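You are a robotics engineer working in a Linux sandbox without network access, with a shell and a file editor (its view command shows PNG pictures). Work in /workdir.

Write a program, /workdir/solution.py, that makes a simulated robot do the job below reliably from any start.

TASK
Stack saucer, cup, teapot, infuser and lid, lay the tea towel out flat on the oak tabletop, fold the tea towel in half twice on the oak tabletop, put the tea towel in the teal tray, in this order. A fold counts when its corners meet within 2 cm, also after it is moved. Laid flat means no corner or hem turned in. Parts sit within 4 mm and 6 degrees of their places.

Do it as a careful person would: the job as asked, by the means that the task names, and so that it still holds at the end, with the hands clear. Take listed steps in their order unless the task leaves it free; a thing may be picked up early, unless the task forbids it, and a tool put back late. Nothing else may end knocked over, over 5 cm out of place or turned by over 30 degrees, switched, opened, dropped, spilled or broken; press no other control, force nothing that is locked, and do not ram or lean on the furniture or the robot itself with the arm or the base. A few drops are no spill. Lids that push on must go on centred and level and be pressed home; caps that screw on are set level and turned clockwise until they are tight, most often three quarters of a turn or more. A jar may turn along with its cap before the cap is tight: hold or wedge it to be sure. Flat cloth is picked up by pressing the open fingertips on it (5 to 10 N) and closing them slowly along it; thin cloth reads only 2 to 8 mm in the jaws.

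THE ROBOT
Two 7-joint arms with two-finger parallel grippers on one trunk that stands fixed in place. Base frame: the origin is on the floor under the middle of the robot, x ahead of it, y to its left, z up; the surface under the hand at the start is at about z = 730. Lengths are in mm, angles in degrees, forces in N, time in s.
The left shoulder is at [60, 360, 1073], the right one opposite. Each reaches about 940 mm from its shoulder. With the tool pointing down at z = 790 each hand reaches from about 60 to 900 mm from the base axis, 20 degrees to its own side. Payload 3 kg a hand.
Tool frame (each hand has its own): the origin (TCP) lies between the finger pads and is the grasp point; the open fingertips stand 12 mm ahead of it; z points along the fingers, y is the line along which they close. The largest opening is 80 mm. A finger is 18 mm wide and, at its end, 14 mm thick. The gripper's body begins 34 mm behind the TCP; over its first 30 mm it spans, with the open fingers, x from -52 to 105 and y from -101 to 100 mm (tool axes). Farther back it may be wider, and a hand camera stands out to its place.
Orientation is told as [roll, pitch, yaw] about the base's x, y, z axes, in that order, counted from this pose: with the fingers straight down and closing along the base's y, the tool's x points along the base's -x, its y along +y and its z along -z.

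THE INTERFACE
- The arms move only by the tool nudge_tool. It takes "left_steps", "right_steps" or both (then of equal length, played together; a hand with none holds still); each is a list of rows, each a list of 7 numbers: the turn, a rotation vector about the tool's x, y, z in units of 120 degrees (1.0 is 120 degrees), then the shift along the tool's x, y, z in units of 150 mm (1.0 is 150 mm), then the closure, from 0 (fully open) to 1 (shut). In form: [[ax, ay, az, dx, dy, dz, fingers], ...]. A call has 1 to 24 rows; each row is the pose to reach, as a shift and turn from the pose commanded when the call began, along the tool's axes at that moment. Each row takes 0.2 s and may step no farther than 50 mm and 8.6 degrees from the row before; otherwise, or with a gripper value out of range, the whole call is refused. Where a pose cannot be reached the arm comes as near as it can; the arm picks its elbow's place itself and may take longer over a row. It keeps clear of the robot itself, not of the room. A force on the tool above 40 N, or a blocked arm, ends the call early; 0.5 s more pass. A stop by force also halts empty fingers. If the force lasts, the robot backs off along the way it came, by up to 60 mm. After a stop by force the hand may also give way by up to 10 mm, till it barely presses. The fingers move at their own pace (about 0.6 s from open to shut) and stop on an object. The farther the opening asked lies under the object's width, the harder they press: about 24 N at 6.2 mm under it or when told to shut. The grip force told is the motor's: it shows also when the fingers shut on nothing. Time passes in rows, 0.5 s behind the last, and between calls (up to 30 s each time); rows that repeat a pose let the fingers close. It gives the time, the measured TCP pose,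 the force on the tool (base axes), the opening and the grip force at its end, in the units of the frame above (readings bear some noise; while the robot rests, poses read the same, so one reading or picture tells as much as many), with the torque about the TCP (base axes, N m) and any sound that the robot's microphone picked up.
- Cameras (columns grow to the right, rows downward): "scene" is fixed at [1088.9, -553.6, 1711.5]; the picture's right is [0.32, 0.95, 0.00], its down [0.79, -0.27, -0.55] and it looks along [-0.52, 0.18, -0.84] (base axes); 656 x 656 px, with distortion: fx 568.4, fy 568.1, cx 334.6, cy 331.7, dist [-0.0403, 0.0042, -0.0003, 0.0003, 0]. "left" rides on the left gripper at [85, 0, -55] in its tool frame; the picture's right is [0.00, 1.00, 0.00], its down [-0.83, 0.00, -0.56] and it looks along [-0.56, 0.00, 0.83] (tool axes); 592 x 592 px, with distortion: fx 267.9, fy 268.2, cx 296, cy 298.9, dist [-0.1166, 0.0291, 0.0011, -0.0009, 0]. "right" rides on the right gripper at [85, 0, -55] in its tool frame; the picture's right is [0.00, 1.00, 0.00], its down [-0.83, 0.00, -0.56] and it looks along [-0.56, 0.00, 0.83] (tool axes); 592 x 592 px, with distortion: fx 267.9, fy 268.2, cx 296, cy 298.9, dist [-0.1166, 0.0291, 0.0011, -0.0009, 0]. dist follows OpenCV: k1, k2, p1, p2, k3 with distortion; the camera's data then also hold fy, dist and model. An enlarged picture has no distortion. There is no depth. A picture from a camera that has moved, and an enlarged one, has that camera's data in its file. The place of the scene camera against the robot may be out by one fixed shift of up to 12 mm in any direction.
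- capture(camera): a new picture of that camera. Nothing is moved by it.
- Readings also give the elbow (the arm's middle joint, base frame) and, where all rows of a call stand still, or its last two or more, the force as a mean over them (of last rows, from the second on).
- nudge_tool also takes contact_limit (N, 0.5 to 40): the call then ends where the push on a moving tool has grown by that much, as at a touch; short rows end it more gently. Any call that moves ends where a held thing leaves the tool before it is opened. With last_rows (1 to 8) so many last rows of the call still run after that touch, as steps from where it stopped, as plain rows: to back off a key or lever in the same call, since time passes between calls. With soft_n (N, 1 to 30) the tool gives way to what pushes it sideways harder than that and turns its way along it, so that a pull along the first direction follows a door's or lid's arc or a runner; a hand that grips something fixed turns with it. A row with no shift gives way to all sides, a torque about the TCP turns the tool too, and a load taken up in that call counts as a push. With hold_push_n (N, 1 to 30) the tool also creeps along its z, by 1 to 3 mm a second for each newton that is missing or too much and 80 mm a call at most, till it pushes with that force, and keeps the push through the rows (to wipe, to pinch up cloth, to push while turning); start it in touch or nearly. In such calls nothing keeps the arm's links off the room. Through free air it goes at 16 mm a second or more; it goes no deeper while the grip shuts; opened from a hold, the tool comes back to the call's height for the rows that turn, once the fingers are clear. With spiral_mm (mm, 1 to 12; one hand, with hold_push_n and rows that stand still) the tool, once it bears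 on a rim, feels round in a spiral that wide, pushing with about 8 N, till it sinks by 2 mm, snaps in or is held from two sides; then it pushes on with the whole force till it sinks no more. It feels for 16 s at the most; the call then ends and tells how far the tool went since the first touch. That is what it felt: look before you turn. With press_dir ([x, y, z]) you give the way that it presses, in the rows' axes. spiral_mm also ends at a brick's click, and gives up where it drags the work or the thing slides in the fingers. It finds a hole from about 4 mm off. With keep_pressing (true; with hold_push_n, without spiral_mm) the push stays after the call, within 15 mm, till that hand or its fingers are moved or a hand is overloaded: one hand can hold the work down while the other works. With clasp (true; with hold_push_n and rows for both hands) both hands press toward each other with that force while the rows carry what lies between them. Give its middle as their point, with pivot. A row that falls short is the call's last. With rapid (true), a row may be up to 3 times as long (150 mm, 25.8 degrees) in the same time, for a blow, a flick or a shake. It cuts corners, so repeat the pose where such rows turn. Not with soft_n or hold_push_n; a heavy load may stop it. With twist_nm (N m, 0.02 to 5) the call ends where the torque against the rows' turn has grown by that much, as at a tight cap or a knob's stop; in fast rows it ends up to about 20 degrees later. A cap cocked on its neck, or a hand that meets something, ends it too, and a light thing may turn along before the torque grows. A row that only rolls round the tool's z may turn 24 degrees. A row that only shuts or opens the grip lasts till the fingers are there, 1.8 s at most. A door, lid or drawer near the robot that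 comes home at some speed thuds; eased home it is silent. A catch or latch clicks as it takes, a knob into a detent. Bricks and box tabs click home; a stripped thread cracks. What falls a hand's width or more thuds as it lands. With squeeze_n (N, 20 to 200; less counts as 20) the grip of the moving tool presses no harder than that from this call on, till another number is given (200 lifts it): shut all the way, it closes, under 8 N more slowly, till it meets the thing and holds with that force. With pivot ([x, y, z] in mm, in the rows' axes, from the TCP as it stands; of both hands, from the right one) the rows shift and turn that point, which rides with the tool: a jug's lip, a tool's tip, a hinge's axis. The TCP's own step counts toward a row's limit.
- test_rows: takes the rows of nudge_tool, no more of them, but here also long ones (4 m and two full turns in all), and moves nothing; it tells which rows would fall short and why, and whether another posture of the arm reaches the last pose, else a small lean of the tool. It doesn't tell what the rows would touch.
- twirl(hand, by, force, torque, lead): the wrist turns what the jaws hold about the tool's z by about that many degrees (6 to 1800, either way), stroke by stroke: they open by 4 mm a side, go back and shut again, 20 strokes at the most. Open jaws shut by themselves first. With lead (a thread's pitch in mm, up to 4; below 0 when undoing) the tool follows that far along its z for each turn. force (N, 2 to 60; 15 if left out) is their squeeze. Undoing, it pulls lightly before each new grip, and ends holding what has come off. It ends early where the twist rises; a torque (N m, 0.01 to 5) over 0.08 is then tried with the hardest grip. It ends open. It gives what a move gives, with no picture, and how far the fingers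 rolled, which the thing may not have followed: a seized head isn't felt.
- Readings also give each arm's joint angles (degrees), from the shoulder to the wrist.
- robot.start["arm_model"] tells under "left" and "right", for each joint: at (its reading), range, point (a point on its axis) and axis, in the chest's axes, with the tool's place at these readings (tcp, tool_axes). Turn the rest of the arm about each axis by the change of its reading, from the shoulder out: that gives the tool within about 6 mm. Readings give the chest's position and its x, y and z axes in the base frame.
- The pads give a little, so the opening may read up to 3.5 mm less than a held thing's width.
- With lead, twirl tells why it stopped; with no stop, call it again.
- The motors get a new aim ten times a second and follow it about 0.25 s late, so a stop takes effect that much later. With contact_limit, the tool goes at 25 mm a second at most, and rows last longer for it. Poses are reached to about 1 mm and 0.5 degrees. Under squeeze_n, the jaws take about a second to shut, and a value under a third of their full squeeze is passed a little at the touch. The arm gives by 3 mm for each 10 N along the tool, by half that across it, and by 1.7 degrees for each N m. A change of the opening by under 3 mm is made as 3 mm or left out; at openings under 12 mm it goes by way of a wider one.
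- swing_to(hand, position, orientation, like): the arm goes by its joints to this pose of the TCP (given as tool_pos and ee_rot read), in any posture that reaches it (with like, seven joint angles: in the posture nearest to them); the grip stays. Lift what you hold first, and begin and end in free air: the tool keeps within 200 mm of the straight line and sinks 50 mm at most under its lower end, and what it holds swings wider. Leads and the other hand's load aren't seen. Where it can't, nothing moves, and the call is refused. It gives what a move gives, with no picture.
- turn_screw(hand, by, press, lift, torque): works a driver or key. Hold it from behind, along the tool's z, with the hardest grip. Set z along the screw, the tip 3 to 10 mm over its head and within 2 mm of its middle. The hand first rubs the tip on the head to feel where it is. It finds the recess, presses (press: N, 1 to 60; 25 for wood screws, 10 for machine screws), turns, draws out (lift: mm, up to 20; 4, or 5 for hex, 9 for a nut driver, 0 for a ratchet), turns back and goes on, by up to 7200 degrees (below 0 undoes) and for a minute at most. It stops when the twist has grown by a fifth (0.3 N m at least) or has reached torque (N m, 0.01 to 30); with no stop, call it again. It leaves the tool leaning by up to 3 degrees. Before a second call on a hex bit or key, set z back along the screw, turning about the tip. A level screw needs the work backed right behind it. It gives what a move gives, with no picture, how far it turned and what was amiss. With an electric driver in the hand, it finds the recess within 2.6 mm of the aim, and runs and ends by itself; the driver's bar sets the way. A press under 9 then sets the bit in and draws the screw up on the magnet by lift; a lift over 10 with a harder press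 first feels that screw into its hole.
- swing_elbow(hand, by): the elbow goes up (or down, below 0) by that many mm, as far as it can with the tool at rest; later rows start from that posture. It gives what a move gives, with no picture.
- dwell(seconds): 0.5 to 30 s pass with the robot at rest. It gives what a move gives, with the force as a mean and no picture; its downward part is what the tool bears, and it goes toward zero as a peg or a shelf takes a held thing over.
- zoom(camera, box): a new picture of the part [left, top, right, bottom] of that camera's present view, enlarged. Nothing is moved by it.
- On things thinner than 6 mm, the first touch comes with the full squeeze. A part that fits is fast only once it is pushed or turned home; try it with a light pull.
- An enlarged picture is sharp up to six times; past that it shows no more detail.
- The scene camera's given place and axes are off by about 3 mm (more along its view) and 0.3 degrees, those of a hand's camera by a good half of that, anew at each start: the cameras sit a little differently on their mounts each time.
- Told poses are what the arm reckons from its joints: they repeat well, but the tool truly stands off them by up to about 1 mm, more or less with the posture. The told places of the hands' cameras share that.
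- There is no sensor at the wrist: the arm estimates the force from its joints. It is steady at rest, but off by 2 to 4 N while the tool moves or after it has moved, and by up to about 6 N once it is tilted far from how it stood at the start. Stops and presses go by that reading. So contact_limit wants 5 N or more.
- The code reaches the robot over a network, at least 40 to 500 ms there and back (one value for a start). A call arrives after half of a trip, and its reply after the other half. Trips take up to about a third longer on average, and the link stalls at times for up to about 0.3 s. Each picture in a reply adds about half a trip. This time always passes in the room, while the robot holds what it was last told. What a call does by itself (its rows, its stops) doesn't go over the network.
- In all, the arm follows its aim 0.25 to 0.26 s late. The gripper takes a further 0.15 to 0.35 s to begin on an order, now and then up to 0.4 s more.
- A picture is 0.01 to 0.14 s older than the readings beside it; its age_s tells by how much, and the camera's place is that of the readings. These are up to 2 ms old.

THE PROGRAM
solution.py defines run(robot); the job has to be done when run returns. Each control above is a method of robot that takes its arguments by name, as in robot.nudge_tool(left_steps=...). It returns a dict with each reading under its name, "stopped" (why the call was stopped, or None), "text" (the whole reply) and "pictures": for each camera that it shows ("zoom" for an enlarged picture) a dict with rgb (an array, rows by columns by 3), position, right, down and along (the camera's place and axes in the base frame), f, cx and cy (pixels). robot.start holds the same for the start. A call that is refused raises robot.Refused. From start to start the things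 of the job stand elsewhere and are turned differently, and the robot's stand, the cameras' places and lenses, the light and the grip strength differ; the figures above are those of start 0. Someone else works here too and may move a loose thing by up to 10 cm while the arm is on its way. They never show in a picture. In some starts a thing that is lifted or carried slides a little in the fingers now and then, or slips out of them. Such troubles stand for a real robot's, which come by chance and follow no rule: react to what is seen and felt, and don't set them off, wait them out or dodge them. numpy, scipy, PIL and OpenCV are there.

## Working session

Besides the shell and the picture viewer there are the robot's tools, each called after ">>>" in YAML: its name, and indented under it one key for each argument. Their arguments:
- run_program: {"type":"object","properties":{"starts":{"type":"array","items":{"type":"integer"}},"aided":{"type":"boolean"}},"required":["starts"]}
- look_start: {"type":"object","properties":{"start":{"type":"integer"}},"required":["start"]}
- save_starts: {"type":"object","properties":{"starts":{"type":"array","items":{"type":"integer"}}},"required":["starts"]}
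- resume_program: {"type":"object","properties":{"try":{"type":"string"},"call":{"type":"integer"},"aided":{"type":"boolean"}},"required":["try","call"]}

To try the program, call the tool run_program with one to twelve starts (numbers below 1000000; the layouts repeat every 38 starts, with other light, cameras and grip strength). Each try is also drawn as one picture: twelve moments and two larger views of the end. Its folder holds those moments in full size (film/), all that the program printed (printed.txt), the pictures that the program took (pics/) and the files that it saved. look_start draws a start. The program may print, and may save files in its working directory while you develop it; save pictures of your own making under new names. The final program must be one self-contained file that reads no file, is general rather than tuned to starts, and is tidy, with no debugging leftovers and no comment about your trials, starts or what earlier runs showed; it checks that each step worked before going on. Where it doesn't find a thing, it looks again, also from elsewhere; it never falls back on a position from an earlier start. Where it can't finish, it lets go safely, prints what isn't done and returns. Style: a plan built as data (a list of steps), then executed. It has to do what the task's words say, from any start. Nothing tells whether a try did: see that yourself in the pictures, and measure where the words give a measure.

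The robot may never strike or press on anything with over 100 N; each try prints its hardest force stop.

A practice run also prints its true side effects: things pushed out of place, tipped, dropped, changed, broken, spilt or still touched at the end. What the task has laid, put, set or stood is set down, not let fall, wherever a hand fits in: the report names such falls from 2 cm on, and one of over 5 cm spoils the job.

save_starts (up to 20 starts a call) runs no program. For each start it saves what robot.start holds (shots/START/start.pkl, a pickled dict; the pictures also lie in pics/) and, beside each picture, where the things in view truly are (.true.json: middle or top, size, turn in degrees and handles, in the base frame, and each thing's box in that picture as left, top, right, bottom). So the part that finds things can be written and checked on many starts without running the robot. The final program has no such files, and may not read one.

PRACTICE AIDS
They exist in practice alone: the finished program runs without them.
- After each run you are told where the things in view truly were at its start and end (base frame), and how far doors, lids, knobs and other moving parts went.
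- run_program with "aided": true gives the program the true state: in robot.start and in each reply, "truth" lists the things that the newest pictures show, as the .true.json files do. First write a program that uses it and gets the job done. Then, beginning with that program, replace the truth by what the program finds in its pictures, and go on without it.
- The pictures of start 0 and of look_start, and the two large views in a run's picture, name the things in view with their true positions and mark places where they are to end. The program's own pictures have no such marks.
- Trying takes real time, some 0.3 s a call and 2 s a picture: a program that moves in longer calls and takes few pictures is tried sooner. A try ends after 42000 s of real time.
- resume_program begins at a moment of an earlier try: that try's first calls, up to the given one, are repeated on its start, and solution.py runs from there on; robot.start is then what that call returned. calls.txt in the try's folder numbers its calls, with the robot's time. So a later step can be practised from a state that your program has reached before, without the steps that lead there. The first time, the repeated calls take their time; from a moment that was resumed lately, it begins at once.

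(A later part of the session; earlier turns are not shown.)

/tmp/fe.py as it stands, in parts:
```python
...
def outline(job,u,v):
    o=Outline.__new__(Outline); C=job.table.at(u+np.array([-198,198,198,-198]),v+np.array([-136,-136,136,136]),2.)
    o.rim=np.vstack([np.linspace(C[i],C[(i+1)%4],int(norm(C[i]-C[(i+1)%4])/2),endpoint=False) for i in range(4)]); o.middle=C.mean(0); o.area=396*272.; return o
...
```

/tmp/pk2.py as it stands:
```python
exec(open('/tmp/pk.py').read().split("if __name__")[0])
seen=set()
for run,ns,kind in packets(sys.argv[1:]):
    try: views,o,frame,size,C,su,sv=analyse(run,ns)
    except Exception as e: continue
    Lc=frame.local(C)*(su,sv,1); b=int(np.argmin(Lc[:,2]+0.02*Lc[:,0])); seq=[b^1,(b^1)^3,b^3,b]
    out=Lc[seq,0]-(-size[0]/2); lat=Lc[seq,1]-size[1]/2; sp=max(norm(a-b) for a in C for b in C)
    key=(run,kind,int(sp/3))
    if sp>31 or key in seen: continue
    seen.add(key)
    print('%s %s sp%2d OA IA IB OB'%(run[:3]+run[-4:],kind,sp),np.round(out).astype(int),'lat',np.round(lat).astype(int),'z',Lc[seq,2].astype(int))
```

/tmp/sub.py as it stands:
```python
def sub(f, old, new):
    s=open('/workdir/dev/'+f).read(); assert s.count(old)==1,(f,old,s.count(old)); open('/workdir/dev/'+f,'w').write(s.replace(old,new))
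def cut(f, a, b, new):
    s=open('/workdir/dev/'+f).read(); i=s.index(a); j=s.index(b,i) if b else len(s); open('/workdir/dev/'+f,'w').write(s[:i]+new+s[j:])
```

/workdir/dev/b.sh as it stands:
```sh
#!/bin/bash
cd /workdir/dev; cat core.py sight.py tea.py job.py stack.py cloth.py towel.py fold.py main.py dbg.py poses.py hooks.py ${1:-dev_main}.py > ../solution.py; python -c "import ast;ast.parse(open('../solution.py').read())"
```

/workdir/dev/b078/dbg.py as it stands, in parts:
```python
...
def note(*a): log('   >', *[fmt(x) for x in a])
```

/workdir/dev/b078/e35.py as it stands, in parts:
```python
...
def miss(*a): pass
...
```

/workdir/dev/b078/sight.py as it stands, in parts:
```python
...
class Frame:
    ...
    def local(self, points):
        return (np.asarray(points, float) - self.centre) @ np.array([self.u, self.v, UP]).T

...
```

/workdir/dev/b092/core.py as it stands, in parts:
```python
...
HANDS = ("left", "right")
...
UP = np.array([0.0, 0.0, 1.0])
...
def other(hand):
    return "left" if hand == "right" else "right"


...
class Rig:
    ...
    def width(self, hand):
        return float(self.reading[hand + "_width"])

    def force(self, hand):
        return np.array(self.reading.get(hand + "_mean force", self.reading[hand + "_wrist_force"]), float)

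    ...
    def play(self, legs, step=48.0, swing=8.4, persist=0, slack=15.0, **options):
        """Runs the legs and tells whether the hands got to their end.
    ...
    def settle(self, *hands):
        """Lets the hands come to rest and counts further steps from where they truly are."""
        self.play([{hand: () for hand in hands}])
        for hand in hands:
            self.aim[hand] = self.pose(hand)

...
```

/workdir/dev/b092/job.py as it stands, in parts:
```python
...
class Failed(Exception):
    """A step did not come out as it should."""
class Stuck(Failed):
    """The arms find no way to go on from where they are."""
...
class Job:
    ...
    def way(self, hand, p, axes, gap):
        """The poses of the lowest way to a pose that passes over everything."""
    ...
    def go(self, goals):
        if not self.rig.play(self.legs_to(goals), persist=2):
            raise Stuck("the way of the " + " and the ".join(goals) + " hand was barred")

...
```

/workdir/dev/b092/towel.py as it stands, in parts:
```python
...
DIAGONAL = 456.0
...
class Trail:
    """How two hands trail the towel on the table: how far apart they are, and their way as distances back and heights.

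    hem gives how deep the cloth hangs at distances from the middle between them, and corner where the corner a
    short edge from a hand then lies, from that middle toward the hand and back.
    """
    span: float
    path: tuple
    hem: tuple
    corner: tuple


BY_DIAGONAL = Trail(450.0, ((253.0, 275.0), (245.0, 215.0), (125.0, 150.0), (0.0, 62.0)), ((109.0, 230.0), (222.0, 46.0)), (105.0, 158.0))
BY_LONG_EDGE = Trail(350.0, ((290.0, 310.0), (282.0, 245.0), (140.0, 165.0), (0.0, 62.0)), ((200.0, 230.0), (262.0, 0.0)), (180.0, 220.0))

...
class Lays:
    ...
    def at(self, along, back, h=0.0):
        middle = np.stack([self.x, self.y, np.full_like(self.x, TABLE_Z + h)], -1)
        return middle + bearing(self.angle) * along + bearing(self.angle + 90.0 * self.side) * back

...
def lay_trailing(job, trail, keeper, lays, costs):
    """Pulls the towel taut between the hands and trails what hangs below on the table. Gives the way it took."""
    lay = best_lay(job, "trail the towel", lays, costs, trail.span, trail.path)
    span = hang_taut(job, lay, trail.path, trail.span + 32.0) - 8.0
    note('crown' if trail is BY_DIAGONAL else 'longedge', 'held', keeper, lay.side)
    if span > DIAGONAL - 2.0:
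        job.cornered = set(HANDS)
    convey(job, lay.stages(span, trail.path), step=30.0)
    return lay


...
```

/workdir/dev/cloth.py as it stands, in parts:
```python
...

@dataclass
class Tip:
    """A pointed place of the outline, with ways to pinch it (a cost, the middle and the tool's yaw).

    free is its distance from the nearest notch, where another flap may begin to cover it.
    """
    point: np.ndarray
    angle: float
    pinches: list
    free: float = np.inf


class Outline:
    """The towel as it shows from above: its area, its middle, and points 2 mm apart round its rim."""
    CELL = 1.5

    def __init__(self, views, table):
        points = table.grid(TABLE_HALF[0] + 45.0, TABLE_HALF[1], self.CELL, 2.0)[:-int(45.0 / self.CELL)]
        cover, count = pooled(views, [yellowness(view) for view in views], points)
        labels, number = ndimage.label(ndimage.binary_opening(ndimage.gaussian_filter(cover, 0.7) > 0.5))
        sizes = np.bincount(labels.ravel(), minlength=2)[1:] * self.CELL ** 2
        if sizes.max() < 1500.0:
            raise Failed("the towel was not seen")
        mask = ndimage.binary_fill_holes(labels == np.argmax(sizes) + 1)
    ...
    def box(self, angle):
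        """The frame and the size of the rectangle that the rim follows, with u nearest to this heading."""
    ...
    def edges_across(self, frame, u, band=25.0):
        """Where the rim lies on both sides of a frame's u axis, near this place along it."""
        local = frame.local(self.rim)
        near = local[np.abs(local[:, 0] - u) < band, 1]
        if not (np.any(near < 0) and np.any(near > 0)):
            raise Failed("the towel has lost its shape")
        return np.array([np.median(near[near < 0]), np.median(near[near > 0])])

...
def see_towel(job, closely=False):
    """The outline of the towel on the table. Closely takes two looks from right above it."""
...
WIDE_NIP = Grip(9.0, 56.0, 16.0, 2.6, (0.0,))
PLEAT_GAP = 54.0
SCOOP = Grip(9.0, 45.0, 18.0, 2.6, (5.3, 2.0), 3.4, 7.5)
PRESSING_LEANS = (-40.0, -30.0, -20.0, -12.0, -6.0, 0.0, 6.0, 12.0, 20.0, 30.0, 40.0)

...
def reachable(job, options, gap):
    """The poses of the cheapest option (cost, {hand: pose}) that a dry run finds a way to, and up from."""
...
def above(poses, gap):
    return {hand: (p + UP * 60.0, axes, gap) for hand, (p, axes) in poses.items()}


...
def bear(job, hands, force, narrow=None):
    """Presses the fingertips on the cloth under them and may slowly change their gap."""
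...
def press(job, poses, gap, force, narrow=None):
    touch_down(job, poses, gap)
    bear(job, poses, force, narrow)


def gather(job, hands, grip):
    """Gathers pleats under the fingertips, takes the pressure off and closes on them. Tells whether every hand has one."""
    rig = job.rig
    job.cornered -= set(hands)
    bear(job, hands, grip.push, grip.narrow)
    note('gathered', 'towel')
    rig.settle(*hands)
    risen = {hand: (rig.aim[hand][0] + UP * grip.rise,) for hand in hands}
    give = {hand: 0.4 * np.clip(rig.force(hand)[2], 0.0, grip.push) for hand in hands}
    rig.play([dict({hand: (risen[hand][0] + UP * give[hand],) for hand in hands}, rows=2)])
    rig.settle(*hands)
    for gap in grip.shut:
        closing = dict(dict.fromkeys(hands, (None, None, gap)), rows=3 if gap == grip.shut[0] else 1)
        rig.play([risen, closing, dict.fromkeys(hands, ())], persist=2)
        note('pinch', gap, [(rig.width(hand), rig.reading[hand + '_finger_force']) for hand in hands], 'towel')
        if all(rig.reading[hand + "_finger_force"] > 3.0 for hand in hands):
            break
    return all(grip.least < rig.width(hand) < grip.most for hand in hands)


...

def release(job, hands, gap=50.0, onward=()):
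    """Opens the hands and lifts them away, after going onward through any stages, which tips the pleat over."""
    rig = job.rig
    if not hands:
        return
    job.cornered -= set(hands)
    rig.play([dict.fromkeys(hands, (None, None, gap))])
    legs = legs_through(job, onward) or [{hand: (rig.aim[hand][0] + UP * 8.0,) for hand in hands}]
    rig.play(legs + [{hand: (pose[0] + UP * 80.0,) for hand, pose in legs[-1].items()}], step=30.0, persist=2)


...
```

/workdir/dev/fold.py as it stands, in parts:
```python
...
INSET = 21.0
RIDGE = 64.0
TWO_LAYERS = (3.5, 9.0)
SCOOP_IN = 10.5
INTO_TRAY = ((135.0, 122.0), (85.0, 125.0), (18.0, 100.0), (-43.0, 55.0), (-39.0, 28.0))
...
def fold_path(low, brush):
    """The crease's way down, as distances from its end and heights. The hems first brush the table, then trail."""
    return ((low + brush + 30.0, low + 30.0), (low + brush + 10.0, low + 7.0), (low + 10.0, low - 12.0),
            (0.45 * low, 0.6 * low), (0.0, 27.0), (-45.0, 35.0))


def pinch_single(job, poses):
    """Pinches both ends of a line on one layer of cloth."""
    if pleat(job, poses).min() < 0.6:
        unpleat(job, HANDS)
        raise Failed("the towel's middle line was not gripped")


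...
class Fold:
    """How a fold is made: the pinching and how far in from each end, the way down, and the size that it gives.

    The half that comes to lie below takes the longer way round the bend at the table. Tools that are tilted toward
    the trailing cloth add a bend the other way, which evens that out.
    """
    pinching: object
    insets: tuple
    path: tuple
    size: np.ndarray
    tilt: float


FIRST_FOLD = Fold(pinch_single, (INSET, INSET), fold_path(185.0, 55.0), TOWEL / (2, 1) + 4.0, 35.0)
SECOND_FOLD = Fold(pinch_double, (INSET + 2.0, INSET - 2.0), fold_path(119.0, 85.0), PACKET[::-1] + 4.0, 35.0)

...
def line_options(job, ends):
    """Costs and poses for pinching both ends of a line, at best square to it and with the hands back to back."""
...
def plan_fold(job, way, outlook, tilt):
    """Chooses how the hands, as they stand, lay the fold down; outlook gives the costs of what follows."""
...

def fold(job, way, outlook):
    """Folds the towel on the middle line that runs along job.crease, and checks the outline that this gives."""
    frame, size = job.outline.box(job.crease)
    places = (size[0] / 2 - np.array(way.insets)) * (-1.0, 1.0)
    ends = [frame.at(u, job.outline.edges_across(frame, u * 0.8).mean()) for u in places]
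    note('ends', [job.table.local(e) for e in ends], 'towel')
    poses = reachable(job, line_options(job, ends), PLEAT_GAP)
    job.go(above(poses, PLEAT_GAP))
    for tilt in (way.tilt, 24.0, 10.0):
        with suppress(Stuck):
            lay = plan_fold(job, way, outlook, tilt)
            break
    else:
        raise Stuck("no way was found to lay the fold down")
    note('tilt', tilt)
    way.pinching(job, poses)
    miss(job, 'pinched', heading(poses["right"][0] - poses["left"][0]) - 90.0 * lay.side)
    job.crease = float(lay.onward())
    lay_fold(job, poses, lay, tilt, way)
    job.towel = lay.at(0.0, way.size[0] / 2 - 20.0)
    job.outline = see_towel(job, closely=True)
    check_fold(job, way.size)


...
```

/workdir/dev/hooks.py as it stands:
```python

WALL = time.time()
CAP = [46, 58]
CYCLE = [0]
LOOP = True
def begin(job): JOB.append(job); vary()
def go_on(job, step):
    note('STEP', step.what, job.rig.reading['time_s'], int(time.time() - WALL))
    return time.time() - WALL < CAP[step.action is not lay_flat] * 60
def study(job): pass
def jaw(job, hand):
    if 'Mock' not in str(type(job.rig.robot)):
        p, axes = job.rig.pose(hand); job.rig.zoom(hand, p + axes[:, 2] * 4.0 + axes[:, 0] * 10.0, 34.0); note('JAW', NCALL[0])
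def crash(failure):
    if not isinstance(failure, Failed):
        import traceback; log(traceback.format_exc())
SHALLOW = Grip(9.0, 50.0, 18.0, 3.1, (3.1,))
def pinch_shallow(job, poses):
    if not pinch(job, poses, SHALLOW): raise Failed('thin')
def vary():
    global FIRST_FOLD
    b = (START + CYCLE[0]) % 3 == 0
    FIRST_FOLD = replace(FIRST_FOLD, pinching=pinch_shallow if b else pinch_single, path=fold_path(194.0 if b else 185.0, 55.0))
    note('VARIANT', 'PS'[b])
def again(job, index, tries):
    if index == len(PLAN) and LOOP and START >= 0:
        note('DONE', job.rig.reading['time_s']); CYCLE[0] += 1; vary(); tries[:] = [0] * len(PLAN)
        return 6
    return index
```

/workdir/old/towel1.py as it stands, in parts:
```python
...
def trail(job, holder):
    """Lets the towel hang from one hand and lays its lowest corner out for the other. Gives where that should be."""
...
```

```bash
cd /workdir; timeout 550 python /tmp/pk2.py '069_*' '072_*' '086_*' 2>&1 | cut -c1-130 | sort -k3
```

```text
072t640 tray sp10 OA IA IB OB [137 142 141 133] lat [-3 -5 -8 -5] z [13  6  5  5]
069t579 tray sp10 OA IA IB OB [139 140 139 130] lat [-2 -7 -7 -4] z [9 7 6 5]
069t573 tray sp12 OA IA IB OB [137 141 133 131] lat [-2 -9 -9 -5] z [11 11  9  5]
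072t608 tray sp12 OA IA IB OB [139 140 139 130] lat [-6 -2 -3  1] z [9 7 5 5]
069t577 tray sp12 OA IA IB OB [139 141 138 130] lat [-4 -7 -7  1] z [8 7 6 5]
072t608 fold sp13 OA IA IB OB [135 141 141 128] lat [-5 -6 -8 -4] z [4 3 2 1]
072t609 fold sp13 OA IA IB OB [140 143 139 131] lat [ -3 -12 -10  -5] z [6 3 2 1]
069t571 tray sp14 OA IA IB OB [137 141 136 129] lat [-3 -5 -3  2] z [10  9  7  5]
072t611 tray sp14 OA IA IB OB [138 143 140 129] lat [-2 -2 -2 -1] z [10  8  6  5]
072t609 tray sp14 OA IA IB OB [139 141 139 127] lat [-3 -7 -6  0] z [11  6  5  5]
072t634 fold sp15 OA IA IB OB [130 145 141 130] lat [ 0 -3 -4 -2] z [6 3 2 1]
072t615 tray sp15 OA IA IB OB [136 135 122 121] lat [-2 -2 -5  1] z [9 5 7 5]
072t609 fold sp15 OA IA IB OB [138 149 147 134] lat [ -3  -8 -11  -7] z [5 3 1 1]
072t608 fold sp15 OA IA IB OB [140 136 136 125] lat [ 1 -3 -3  0] z [6 2 1 1]
072t611 fold sp15 OA IA IB OB [140 145 141 130] lat [-6 -8 -9 -6] z [5 3 1 1]
069t596 tray sp16 OA IA IB OB [129 143 142 127] lat [-5 -4 -6 -2] z [11  7  5  5]
069t573 tray sp17 OA IA IB OB [136 146 145 130] lat [-6 -6 -4  2] z [13  6  5  5]
072t640 fold sp17 OA IA IB OB [136 148 147 133] lat [ -3 -11 -10  -1] z [5 3 1 1]
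069t579 fold sp17 OA IA IB OB [138 138 135 123] lat [ 0 -8 -5  1] z [4 2 2 1]
069t577 fold sp17 OA IA IB OB [138 140 135 124] lat [ -5  -9 -10  -2] z [3 2 1 1]
072t634 fold sp18 OA IA IB OB [132 143 141 125] lat [-8 -3 -6 -4] z [16  2  1  1]
072t640 fold sp18 OA IA IB OB [134 142 140 126] lat [ -3 -11 -11  -3] z [3 2 1 1]
069t571 fold sp18 OA IA IB OB [135 139 132 122] lat [-6 -6 -5  1] z [6 5 3 1]
069t582 tray sp18 OA IA IB OB [145 145 142 130] lat [-6 -6 -5  2] z [12 10  9  5]
072t634 tray sp19 OA IA IB OB [126 138 138 122] lat [-9 -4 -8 -5] z [16  2  1  1]
072t620 fold sp19 OA IA IB OB [132 145 146 131] lat [  0 -11 -13 -10] z [2 2 1 1]
069t596 fold sp20 OA IA IB OB [139 138 122 119] lat [-1 -6 -6 -2] z [3 2 2 1]
069t573 fold sp20 OA IA IB OB [139 140 129 124] lat [ -6 -10  -7   1] z [5 3 4 1]
072t611 fold sp20 OA IA IB OB [140 146 149 131] lat [ -4 -14 -13  -6] z [4 5 3 1]
072t640 fold sp21 OA IA IB OB [130 146 148 138] lat [  0  -4 -12  -5] z [5 4 5 2]
069t582 fold sp21 OA IA IB OB [140 138 135 119] lat [ -5 -12 -10  -2] z [8 6 5 1]
086t665 fold sp21 OA IA IB OB [144 134 127 141] lat [-10  -6  -2 -19] z [3 5 3 2]
072t610 fold sp22 OA IA IB OB [134 137 152 132] lat [ 5 -5 -8 -2] z [7 8 1 1]
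069t573 fold sp22 OA IA IB OB [139 141 137 120] lat [-3 -6 -4  1] z [9 1 1 1]
072t615 fold sp23 OA IA IB OB [138 140 117 130] lat [-1 -4 -9 -6] z [5 1 3 1]
069t579 fold sp23 OA IA IB OB [142 145 141 128] lat [-10 -14   7   1] z [5 3 1 1]
086t652 fold sp24 OA IA IB OB [126 145 143 134] lat [  1  -8 -17 -12] z [3 2 2 2]
072t610 fold sp24 OA IA IB OB [130 136 151 131] lat [  3  -7 -10  -4] z [7 9 1 1]
086t670 fold sp27 OA IA IB OB [126 147 146 125] lat [ -5  -6 -16   1] z [6 1 1 1]
069t577 fold sp28 OA IA IB OB [145 134 117 139] lat [ -4   0   1 -11] z [ 3 16  3  1]
072t617 fold sp29 OA IA IB OB [128 144 144 119] lat [  2  -9 -13 -24] z [9 3 1 1]
069t596 fold sp29 OA IA IB OB [139 135 123 111] lat [-9 -9 -8  0] z [5 4 1 1]
072t617 fold sp30 OA IA IB OB [137 144 143 118] lat [ -4  -9 -14 -25] z [10  3  1  1]
```

```bash
cd /workdir; cat dev/job.py; sed -n '/^class Rig/,$p' dev/core.py
```

```text
# ---------------------------------------------------------------- the workplace

RANKS = np.array([0, 1, 2, 3, 5, 7, 10, 15, 22, 32, 50, 80, 120, 200])


class Failed(Exception):
    """A step did not come out as it should."""


class Stuck(Failed):
    """The arms find no way to go on from where they are."""


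class Lost(Failed):
    """A thing is nowhere on the table, so trying again is of no use."""


class Job:
    """The robot together with what it has found out about the table."""

    def __init__(self, robot):
        self.rig = Rig(robot)
        self.table = self.tray = self.tea_tray = None
        self.placings, self.homes, self.under = {}, {}, {}
        self.towel = self.outline = self.crease = None
        self.cornered, self.rounds, self.respread, self.winding = set(), 0, 0, 0.0
        self.failures = []

    def holds(self, hand):
        return self.rig.gap[hand] < 13.0 and self.rig.width(hand) > 0.6

    def free_hands(self):
        return [hand for hand in HANDS if not self.holds(hand)]

    def posts(self, skip=()):
        """What stands on the table, as upright cylinders: x, y, radius, top."""
        posts = [(0.0, 0.0, 0.0, 0.0)]
        for part, placing in self.placings.items():
            if part not in skip:
                posts.append((*placing.foot[:2], part.radius, placing.foot[2] + part.height))
                posts += [(*(placing.foot + bearing(placing.handle) * r)[:2], 8.0, placing.foot[2] + h + 6.0)
                          for r, h in part.limbs]
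        for frame, half, height in ((self.tray, TRAY_HALF, TRAY_RIM), (self.tea_tray, TEA_TRAY_HALF, TEA_TRAY_RIM)):
            if frame:
                rim = frame.grid(*half, half[0] / 8)
                posts += [(*p[:2], 6.0, TABLE_Z + height) for p in (*rim[0], *rim[-1], *rim[:, 0], *rim[:, -1])]
        return np.array(posts)

    def clearance(self, p, axes, gap, posts):
        """How far the hand stays from the posts, from the table and from whatever lies beyond its far edge."""
        points = hand_points(p, axes, gap)
        beside = norm(points[:, None, :2] - posts[:, :2]) - posts[:, 2]
        room = min(np.maximum(beside, points[:, None, 2] - posts[:, 3]).min(),
                   points[-len(HAND_BODY):, 2].min() - TABLE_Z)
        return min(room, TABLE_HALF[0] - self.table.local(points)[:, 0].max()) if self.table else room

    def pose_cost(self, hand, p, axes, gap, posts):
        """The arm's strain in a pose plus a cost for coming near anything, the other arm included if it is busy."""
        cost = strain(hand, p, axes)
        if cost < IMPOSSIBLE:
            room = self.clearance(p, axes, gap, posts)
            cost += 10.0 * lacking(room, 25.0) + (room < 4.0) * IMPOSSIBLE
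            arm = posed_balls(other(hand), *self.rig.aim[other(hand)])
            balls = posed_balls(hand, p, axes)
            cost += crowding(balls, arm if self.holds(other(hand)) else arm[-1:]) + column_cost(balls)
        return cost

    def turn_cost(self, hand, p, axes):
        """A small cost for the turn of the wrist that the way to a pose takes."""
        here, now = self.rig.aim[hand]
        return abs(wrist_roll(hand, p, yaw_of(axes)) - wrist_roll(hand, here, yaw_of(now))) / 30.0

    def way(self, hand, p, axes, gap):
        """The poses of the lowest way to a pose that passes over everything."""
        here, now = self.rig.aim[hand]
        posts = self.posts()
        for floor in np.arange(TABLE_Z + 60.0, TABLE_Z + 330.0, 40.0):
            start, goal = ((at_height(q, max(q[2], floor)), r) for q, r in ((here, now), (p, axes)))
            poses = self.rig.route(hand, start, goal, gap, 8)
            if all(self.clearance(q, r, OPEN, posts) > 25.0 for q, r, _ in poses):
                break
        return [start, *self.rig.route(hand, start, goal, gap), (p, axes)]

    def legs_to(self, goals):
        """The legs that take empty hands to poses, given as {hand: (position, axes, gap)}."""
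        ways = {hand: self.way(hand, *goal) for hand, goal in goals.items()}
        return [dict(zip(ways, poses), rows=0) for poses in zip(*ways.values())] + [{hand: () for hand in goals}]

    def go(self, goals):
        if not self.rig.play(self.legs_to(goals), persist=2):
            raise Stuck("the way of the " + " and the ".join(goals) + " hand was barred")

    def go_to_best(self, options):
        """Takes a hand to the cheapest option (cost, hand, position, axes) that a dry run finds a way to."""
        options = sorted((option for option in options if option[0] < IMPOSSIBLE), key=lambda option: option[0])
        for rank in RANKS[RANKS < len(options)]:
            _, hand, p, axes = options[rank]
            self.park(other(hand))
            if self.rig.can(self.legs_to({hand: (p, axes, OPEN)})):
                self.go({hand: (p, axes, OPEN)})
                return hand
        raise Failed("no hand gets to where it could look from")

    def park(self, *hands):
        """Takes those of these hands that are free out of the way, and brings an elbow back that has drifted."""
        goals = {}
        for hand in self.free_hands():
            self.rig.unflip(hand)
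        for hand in hands:
            angle = 50.0 if hand == "left" else -50.0
            p = at_height(SHOULDER[hand] + bearing(angle) * 350.0, 1090.0)
            if not self.holds(hand) and norm(self.rig.aim[hand][0] - p) > 20.0:
                goals[hand] = (p, tool_axes(angle), OPEN)
        for _ in range(3):
            if not goals or self.rig.can(self.legs_to(goals)):
                break
            self.rig.raise_elbows(*HANDS)
            for hand in self.free_hands():
                self.back_away(hand)
        if goals:
            self.rig.play(self.legs_to(goals), persist=3)
        for hand, (p, axes, _) in goals.items():
            if norm(self.rig.aim[hand][0] - p) > 200.0:
                raise Stuck("the way of the %s hand was barred" % hand)
            if norm(self.rig.aim[hand][0] - p) > 5.0 or self.rig.twisted(hand):
                self.rig.swing(hand, p, axes, EASY_POSTURE)

    def back_away(self, hand):
        """Moves a hand a little, the way that takes its arm farthest from the other one."""
        rig, posts, options = self.rig, self.posts(), []
        (p, axes), arm = rig.aim[hand], posed_balls(other(hand), *self.rig.aim[other(hand)])
        room = min(self.clearance(p, axes, rig.gap[hand], posts) - 1.0, 20.0)
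        for angle, far, up in product(np.arange(0.0, 360.0, 30.0), (70.0, 130.0), (0.0, 60.0, 140.0)):
            q = p + bearing(angle) * far + UP * up
            pose = (q, axes if far < 100.0 else leant_for_reach(hand, q, yaw_of(axes)))
            rows = [row[hand] for row in rig.samples([{hand: pose}], 30.0, 15.0)]
            if all(self.clearance(*row, posts) > room for row in rows):
                options.append((strain(hand, *pose) - np.mean([arm_gap(posed_balls(hand, *row[:2]), arm) for row in rows]), pose))
        options.sort(key=lambda option: option[0])
        for rank in RANKS[RANKS < len(options)]:
            if rig.can([{hand: options[rank][1]}]):
                rig.move(hand, options[rank][1])
                return

    def look(self, target, distance):
        """A picture of a point from above, by the hand that gets there best."""
        posts, options = self.posts(), []
        for hand, yaw, lean in product(self.free_hands(), np.arange(0.0, 360.0, 20.0), (-17.0, -8.0, 0.0, 10.0, 20.0, 30.0)):
            axes = tool_axes(yaw, lean)
            p = target - axes @ (unit((-0.3, 0.0, 1.0)) * distance + CAMERA_AT)
            cost = self.pose_cost(hand, p, axes, OPEN, posts) + self.turn_cost(hand, p, axes) + (lean + 17.0) / 2
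            options.append((cost + norm(p - self.rig.aim[hand][0]) / 60.0, hand, p, axes))
        return self.capture(self.go_to_best(options))

    def hover(self, target, distance, hands=HANDS, last=None):
        """Takes a hand over a point, so that its wrist can turn half round there, to about the yaw last."""
        posts, options = self.posts(), []
        for hand, yaw, lean in product(hands, np.arange(0.0, 360.0, 15.0), (0.0, -12.0, 12.0, -24.0, 24.0)):
            pair = [tool_axes(yaw + half_turn, lean, azimuth(hand, target)) for half_turn in (180.0, 0.0)]
            p = target - pair[0][:, 2] * distance
            cost = sum(self.pose_cost(hand, p, axes, OPEN, posts) for axes in pair) + abs(lean)
            cost += self.turn_cost(hand, p, pair[0]) + (0.0 if last is None else abs(wrap(yaw - last)) / 10.0)
            options.append((cost + norm(p - self.rig.aim[hand][0]) / 60.0, hand, p, pair[0]))
        return self.go_to_best(options)

    def turn_half_round(self, hand):
        """Two looks half a turn apart cancel how the camera sits on its mount."""
        p, axes = self.rig.aim[hand]
        roll = np.copysign(90.0, wrist_roll(hand, p, yaw_of(axes)))
        self.rig.move(hand, (p, axes @ turn(UP, roll)), (p, axes @ turn(UP, 2 * roll)), (), swing=20.0)

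    def capture(self, camera):
        """A picture in white light; a camera's first one of the tabletop tells its colour cast."""
        view = self.rig.capture(camera)
        if self.table and camera not in self.rig.cast:
            cast = colour_cast(view, self.table)
            if cast is not None:
                self.rig.cast[camera] = cast
                view.tones -= cast
        return view


def see_tray(job):
    """Finds the teal tray again, since it may have been moved."""
    views = []
    for place in (job.tray.centre, job.table.at(-60.0, -220.0), job.table.at(60.0, -240.0)):
        views.append(job.look(place, 400.0))
        tray = find_tray(views, job.table, tealness, TRAY_HALF, TRAY_RIM)
        if tray:
            note('tray seen', tray, job.tray)
            job.tray = tray
            return
    raise Failed("the teal tray was not found")


def survey(job):
    """Finds the table, the trays and the tea things."""
    rig = job.rig
    views = [rig.view(camera, picture) for camera, picture in rig.robot.start["pictures"].items()]
    job.table = job.table or find_table(views)
    if job.table is None:
        job.park(*HANDS)
        views += [rig.capture("scene")] + [job.look(np.array([520.0, y, TABLE_Z]), 420.0) for y in (-250.0, 250.0)]
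        job.table = find_table(views)
    if job.table is None:
        raise Failed("the table was not found")
    views = [job.look(job.table.at(-60.0, v), 400.0) for v in (-220.0, 240.0)]
    job.table = find_table(views + [rig.view("scene", rig.robot.start["pictures"]["scene"])]) or job.table
    for u, v in ((40.0, 280.0), (-60.0, 0.0), (-150.0, 300.0), (60.0, -240.0)):
        views.append(job.look(job.table.at(u, v), 370.0))
        job.tray = find_tray(views, job.table, tealness, TRAY_HALF, TRAY_RIM)
        job.tea_tray = find_tray(views, job.table, brownness, TEA_TRAY_HALF, TEA_TRAY_RIM)
        job.placings = search_parts(views, PARTS, job.table)
        if job.tray and job.tea_tray and len(job.placings) == len(PARTS):
            break
    else:
        raise Failed("a tray or one of the tea things was not found")
    for part in (CUP, TEAPOT):
        job.placings[part].handle = handle_heading(views, part, job.placings[part])
    job.capture("scene")
    job.towel = job.table.at(-60.0, 0.0)
class Rig:
    """The robot, driven by absolute poses in the base frame."""

    def __init__(self, robot):
        self.robot = robot
        self.reading = robot.start
        self.aim = {hand: self.pose(hand) for hand in HANDS}
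        self.gap = {hand: self.width(hand) if self.width(hand) > 10 else 0.0 for hand in HANDS}
        self.cast = {}

    def call(self, control, **arguments):
        reply = getattr(self.robot, control)(**arguments)
        if "left_tool_pos" in reply:
            self.reading = reply
        return reply

    def pose(self, hand):
        rotation = Rotation.from_euler("xyz", self.reading[hand + "_ee_rot"], degrees=True)
        return np.array(self.reading[hand + "_tool_pos"], float), rotation.as_matrix() @ TOOL_DOWN

    def width(self, hand):
        return float(self.reading[hand + "_width"])

    def force(self, hand):
        return np.array(self.reading.get(hand + "_mean force", self.reading[hand + "_wrist_force"]), float)

    def view(self, camera, picture):
        view = View(picture, self.width(camera) if camera in HANDS else None)
        view.tones -= self.cast.get(camera, 0.0)
        return view

    def capture(self, camera):
        return self.view(camera, self.call("capture", camera=camera)["pictures"][camera])

    def zoom(self, hand, point, radius):
        """An enlarged picture of the hand's camera that shows so many mm round a point."""
        p, axes = self.pose(hand)
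        lens = View(self.robot.start["pictures"][hand])
        local = CAMERA_AXES @ (axes.T @ (point - p) - CAMERA_AT)
        half = float(np.clip(lens.focal[0] * radius * norm(local) / local[2] ** 2, 50, 290))
        middle = np.clip(lens.distort(local[:2] / local[2]) * lens.focal + lens.centre, half, lens.rgb.shape[0] - half)
        box = [int(x) for x in (*(middle - half), *(middle + half))]
        return self.view(hand, self.call("zoom", camera=hand, box=box)["pictures"]["zoom"])

    def samples(self, legs, step, swing):
        """Cuts legs ({hand: (position, axes, gap)}, None = as before) into rows that the arms may take."""
        hands = [hand for hand in HANDS if any(hand in leg for leg in legs)]
        now = {hand: (*self.aim[hand], self.gap[hand]) for hand in hands}
        rows = []
        for leg in legs:
            goal = {}
            for hand in hands:
                wanted = tuple(leg.get(hand, ())) + (None,) * 3
                goal[hand] = tuple(old if new is None else new for old, new in zip(now[hand], wanted))
            count = leg.get("rows", 1)
            for hand in hands:
                count = max(count, norm(goal[hand][0] - now[hand][0]) / step,
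                            angle_between(now[hand][1], goal[hand][1]) / swing)
            count = int(np.ceil(count - 0.01))
            for share in np.arange(1, count + 1) / max(count, 1):
                row = {}
                for hand in hands:
                    (p, axes, gap), (q, goal_axes, goal_gap) = now[hand], goal[hand]
                    spin = Rotation.from_matrix(axes.T @ goal_axes).as_rotvec()
                    row[hand] = (p + (q - p) * share, axes @ Rotation.from_rotvec(spin * share).as_matrix(),
                                 gap + (goal_gap - gap) * share)
                rows.append(row)
            now = goal
        return rows

    def steps(self, hand, rows):
        """A hand's rows as the robot takes them, with turns that go on past half a round."""
        (origin, base), spin, steps = self.aim[hand], np.zeros(3), []
        for p, axes, gap in (row[hand] for row in rows):
            short = Rotation.from_matrix(base.T @ axes).as_rotvec(degrees=True)
            spin = min(short, short - 360.0 * unit(short), key=lambda option: norm(option - spin))
            closure = np.clip(round(1 - gap / OPEN, 6), 0, 1)
            steps.append([float(v) for v in (*spin / 120.0, *base.T @ (p - origin) / 150.0, closure)])
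        return steps

    def near(self, row, slack):
        """Whether the hands stand within so many mm of a row's poses, and a third as many degrees."""
        return all(norm(self.pose(hand)[0] - p) < slack and angle_between(self.pose(hand)[1], axes) < slack / 3.0
                   for hand, (p, axes, _) in row.items())

    def play(self, legs, step=48.0, swing=8.4, persist=0, slack=15.0, **options):
        """Runs the legs and tells whether the hands got to their end.

        A call ends early where soft cloth shifts in the fingers as if it were lost, or where a row falls a little
        short; persist goes on so many times.
        """
        rows = self.samples(legs, step, swing)
        while rows:
            part, rows = rows[:21], rows[21:]
            reply = self.call("nudge_tool", **{hand + "_steps": self.steps(hand, part) for hand in part[0]}, **options)
            lost = re.search(r"row (\d+).*left the tool", reply["stopped"] or "")
            short = re.search(r"as far as the arm can: row (\d+)", reply["text"])
            exact = self.near(part[-1], 15.0) and not (reply["stopped"] or short or "hold_push_n" in options)
            for hand, (p, axes, gap) in part[-1].items():
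                self.aim[hand], self.gap[hand] = (p, axes) if exact else self.pose(hand), gap
            if reply["stopped"] or not self.near(part[-1], slack):
                done = min(int((lost or short or (0, 1))[1]), len(part))
                if not (persist and (lost or short and not reply["stopped"] and self.near(part[done - 1], 30.0))):
                    return False
                rows, persist = self.samples(part[done - bool(lost):] + rows, step, swing), persist - 1
        return True

    def shortfall(self, legs):
        """How badly the arms would miss these legs: the mm by which one row falls short, thrice unless it is the last."""
        gaps = [arm_gap(*(posed_balls(hand, *row.get(hand, self.aim[hand])[:2]) for hand in HANDS))
                for row in [{}] + self.samples(legs, 60.0, 30.0)]
        if min(gaps) < min(-5.0, gaps[0] - 3.0):
            return np.inf
        rows = self.samples(legs, 1500.0, 200.0)[:24]
        reply = self.call("test_rows", **{hand + "_steps": self.steps(hand, rows) for hand in rows[0]})
        misses = [re.match(r"row (\d+) .*?short by ([\d.]+)", str(reply[key])) for key in reply if "would fall short" in key]
        return sum((float(miss[2]) + 1.0) * (1 if int(miss[1]) == len(rows) else 3) if miss else np.inf for miss in misses)

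    def can(self, legs):
        return self.shortfall(legs) == 0

    def swing(self, hand, p, axes, posture):
        """Goes by the joints to a pose in free air, in the posture nearest to the given one, if there is a way."""
        orientation = Rotation.from_matrix(axes @ TOOL_DOWN).as_euler("xyz", degrees=True)
        try:
            self.call("swing_to", hand=hand, position=p.tolist(), orientation=orientation.tolist(), like=posture)
        except self.robot.Refused:
            return
        self.aim[hand] = self.pose(hand)

    def twisted(self, hand):
        """Whether the upper arm has turned about itself, or would as it passes the vertical, and so wound up the shoulder."""
        _, forward, roll = self.reading[hand + "_joint angles"][:3]
        return abs(roll) > 60.0 or (forward < 0.0 and abs(roll - EASY_POSTURE[2]) > 20.0)

    def unflip(self, hand):
        """Turns a wrist back that has flipped over, rising as it does so."""
        joints, (p, axes) = list(self.reading[hand + "_joint angles"]), self.aim[hand]
        if abs(joints[4]) > 110.0 and joints[5] < 0.0:
            joints[4:6], p = (0.0, 60.0), at_height(p, max(p[2], TABLE_Z + 330.0))
            self.swing(hand, p, leant_for_reach(hand, p, yaw_of(axes)), joints)

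    def raise_elbows(self, *hands):
        """Brings elbows that have drifted sideways back up, where the plans expect them."""
        for hand in hands:
            if norm(self.reading[hand + "_elbow"] - posed_balls(hand, *self.aim[hand])[ELBOW]) > 45.0:
                self.call("swing_elbow", hand=hand, by=120.0)

    def settle(self, *hands):
        """Lets the hands come to rest and counts further steps from where they truly are."""
        self.play([{hand: () for hand in hands}])
        for hand in hands:
            self.aim[hand] = self.pose(hand)

    def route(self, hand, start, goal, gap=None, parts=4):
        """Poses from start to goal that keep off the shoulder and turn the wrist the way its joint allows."""
        ends = [(norm(p[:2] - SHOULDER[hand][:2]), azimuth(hand, p), p[2], wrist_roll(hand, p, yaw_of(axes)),
                 *axes[:, 2]) for p, axes in (start, goal)]
        poses = []
        for radius, angle, z, roll, *pointing in np.linspace(*np.array(ends), parts + 1)[1:-1]:
            p = at_height(SHOULDER[hand] + bearing(angle) * radius, z)
            yaw = roll - wrist_roll(hand, p, 0.0)
            axes = tipped(-unit(pointing)) @ tool_axes(yaw)
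            poses.append((p, axes if spare_reach(hand, p, axes[:, 2]) > 4.0 else leant_for_reach(hand, p, yaw), gap))
        return poses + [(*goal, gap)]

    def move(self, hand, *poses, **options):
        return self.play([{hand: pose} for pose in poses], **options)
```

```bash
cd /workdir; mkdir -p dev/b112; cp dev/{core,sight,tea,job,stack,cloth,towel,fold,main,hooks}.py dev/b112/; cat > /tmp/ed1.py <<'EOF'
exec(open('/tmp/sub.py').read())
import os; os.chdir('/workdir/dev')
cut('cloth.py','@dataclass\nclass Grip:','PRESSING_LEANS =','''@dataclass
class Grip:
    """How to pinch: the push, the fingers' gap when set down and when the pleat stands, and their rise then.

    They close through the gaps in shut only till they bear on the pleat, since a hard squeeze makes layers slide on
    each other. A pleat that reads thinner than least has not taken every layer; one thicker than most has doubled.
    """
    push: float
    gap: float
    narrow: float
    rise: float = 0.0
    shut: tuple = ()
    least: float = 0.6
    most: float = np.inf


NIP = Grip(9.0, 42.0, 14.0, 2.6, (0.0,))
WIDE_NIP = Grip(9.0, 56.0, 16.0, 2.6, (0.0,))
ONE_LAYER = Grip(9.0, 50.0, 18.0, 3.1, (3.1,))
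TWO_LAYERS = Grip(16.0, 54.0, 20.0, 2.0, (1.5,), 2.9, 9.0)
PRESSED = Grip(9.0, 54.0, 0.01, least=3.3, most=9.0)
SCOOP = Grip(9.0, 45.0, 18.0, 2.6, (5.3, 2.0), 3.4, 7.5)
''')
cut('cloth.py','def gather(','def release(','''def close_on_pleats(job, hands, grip):
    """Takes the pressure off the fingertips and closes them on the pleats that stand between them."""
    rig = job.rig
    risen = {hand: (rig.aim[hand][0] + UP * grip.rise,) for hand in hands}
    give = {hand: 0.4 * np.clip(rig.force(hand)[2], 0.0, grip.push) for hand in hands}
    rig.play([dict({hand: (risen[hand][0] + UP * give[hand],) for hand in hands}, rows=2)])
    rig.settle(*hands)
    for gap in grip.shut:
        closing = dict(dict.fromkeys(hands, (None, None, gap)), rows=3 if gap == grip.shut[0] else 1)
        rig.play([risen, closing, dict.fromkeys(hands, ())], persist=2)
        if all(rig.reading[hand + "_finger_force"] > 3.0 for hand in hands):
            break


def pinch(job, poses, grip):
    """Gathers pleats under the fingertips and closes on them. Tells whether every hand has one."""
    job.cornered -= set(poses)
    press(job, poses, grip.gap, grip.push, grip.narrow)
    job.rig.settle(*poses)
    if grip.shut:
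        close_on_pleats(job, poses, grip)
    note('pinch', grip.narrow, [(job.rig.width(hand), job.rig.reading[hand + '_finger_force']) for hand in poses], 'towel')
    return all(grip.least < job.rig.width(hand) < grip.most for hand in poses)


def smooth(job, hands, grip):
    """Smooths pleats out by opening the fingertips while they press on the cloth."""
    job.rig.play([dict.fromkeys(hands, (None, None, 12.0))])
    bear(job, hands, grip.push, grip.gap + 6.0)
    release(job, hands, grip.gap + 6.0)


''')
sub('fold.py','RIDGE = 64.0\nTWO_LAYERS = (3.5, 9.0)\n','')
cut('fold.py','def pinch_single(','@dataclass\nclass Fold','')
sub('fold.py','the pinching and how far in from each end','the grips to try and how far in from each end')
sub('fold.py','    pinching: object\n','    grips: tuple\n')
sub('fold.py','Fold(pinch_single, (INSET, INSET), fold_path(185.0, 55.0)','Fold((ONE_LAYER, ONE_LAYER), (INSET, INSET), fold_path(194.0, 55.0)')
sub('fold.py','Fold(pinch_double, (INSET + 2.0, INSET - 2.0), fold_path(119.0, 85.0)','Fold((PRESSED, TWO_LAYERS, PRESSED), (INSET + 5.0, INSET - 4.0), fold_path(120.0, 85.0)')
s=open('fold.py').read().replace('PLEAT_GAP','TWO_LAYERS.gap'); open('fold.py','w').write(s)
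cut('fold.py','def fold(job, way, outlook):','    miss(job, \'pinched\'','''def plan_tilted_fold(job, way, outlook):
    """The lay and the tilt for a fold, with less of a tilt where the arms leave no room for it."""
    for tilt in (way.tilt, 24.0, 10.0):
        with suppress(Stuck):
            return plan_fold(job, way, outlook, tilt), tilt
    raise Stuck("no way was found to lay the fold down")


def fold(job, way, outlook):
    """Folds the towel on the middle line that runs along job.crease, and checks the outline that this gives.

    Pleats that have not taken every layer, or have doubled, are smoothed out and made again.
    """
    for grip in way.grips:
        frame, size = job.outline.box(job.crease)
        places = (size[0] / 2 - np.array(way.insets)) * (-1.0, 1.0)
        ends = [frame.at(u, job.outline.edges_across(frame, u * 0.8).mean()) for u in places]
        note('ends', [job.table.local(e) for e in ends], 'towel')
        poses = reachable(job, line_options(job, ends), grip.gap)
        job.go(above(poses, grip.gap))
        lay, tilt = plan_tilted_fold(job, way, outlook)
        note('tilt', tilt)
        if pinch(job, poses, grip):
            break
        miss(job, 'thin')
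        smooth(job, HANDS, grip)
        job.outline = see_towel(job, closely=True); miss(job, 'smoothed')
    else:
        raise Failed("the towel's middle line was not gripped")
''')
sub('towel.py','''    """How two hands trail the towel on the table: how far apart they are, and their way as distances back and heights.

''','''    """How two hands trail the towel on the table: how far apart they are, and their way as distances back and heights.

    They first part by so much more, to pull the cloth taut; a hard pull on the bias would leave it askew for good.
''')
sub('towel.py','    span: float\n    path: tuple\n    hem','    span: float\n    pull: float\n    path: tuple\n    hem')
sub('towel.py','Trail(450.0, ((253','Trail(438.0, 7.0, ((253')
sub('towel.py','Trail(350.0, ((290','Trail(350.0, 32.0, ((290')
sub('towel.py','trail.path, trail.span + 32.0) - 8.0','trail.path, trail.span + trail.pull) - 7.0')
sub('towel.py','if span > DIAGONAL - 2.0:','if span > BY_DIAGONAL.span - 4.0:')
cut('hooks.py','SHALLOW =','def again','def vary(): pass\n')
EOF
cat /tmp/sub.py; python /tmp/ed1.py; grep -n "gather\|unpleat\|pleat(" dev/{cloth,towel,fold,stack}.py; bash dev/b.sh; cd /tmp; timeout 500 python /workdir/dev/mock.py 3 | tail -5 | cut -c1-200
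```

```text
def sub(f, old, new):
    s=open('/workdir/dev/'+f).read(); assert s.count(old)==1,(f,old,s.count(old)); open('/workdir/dev/'+f,'w').write(s.replace(old,new))
def cut(f, a, b, new):
    s=open('/workdir/dev/'+f).read(); i=s.index(a); j=s.index(b,i) if b else len(s); open('/workdir/dev/'+f,'w').write(s[:i]+new+s[j:])
   > FAILED lay the tea towel out flat a corner or hem of the towel is turned in 382.20
3 state put_away sim s 659 calls 355 cpu 32
```

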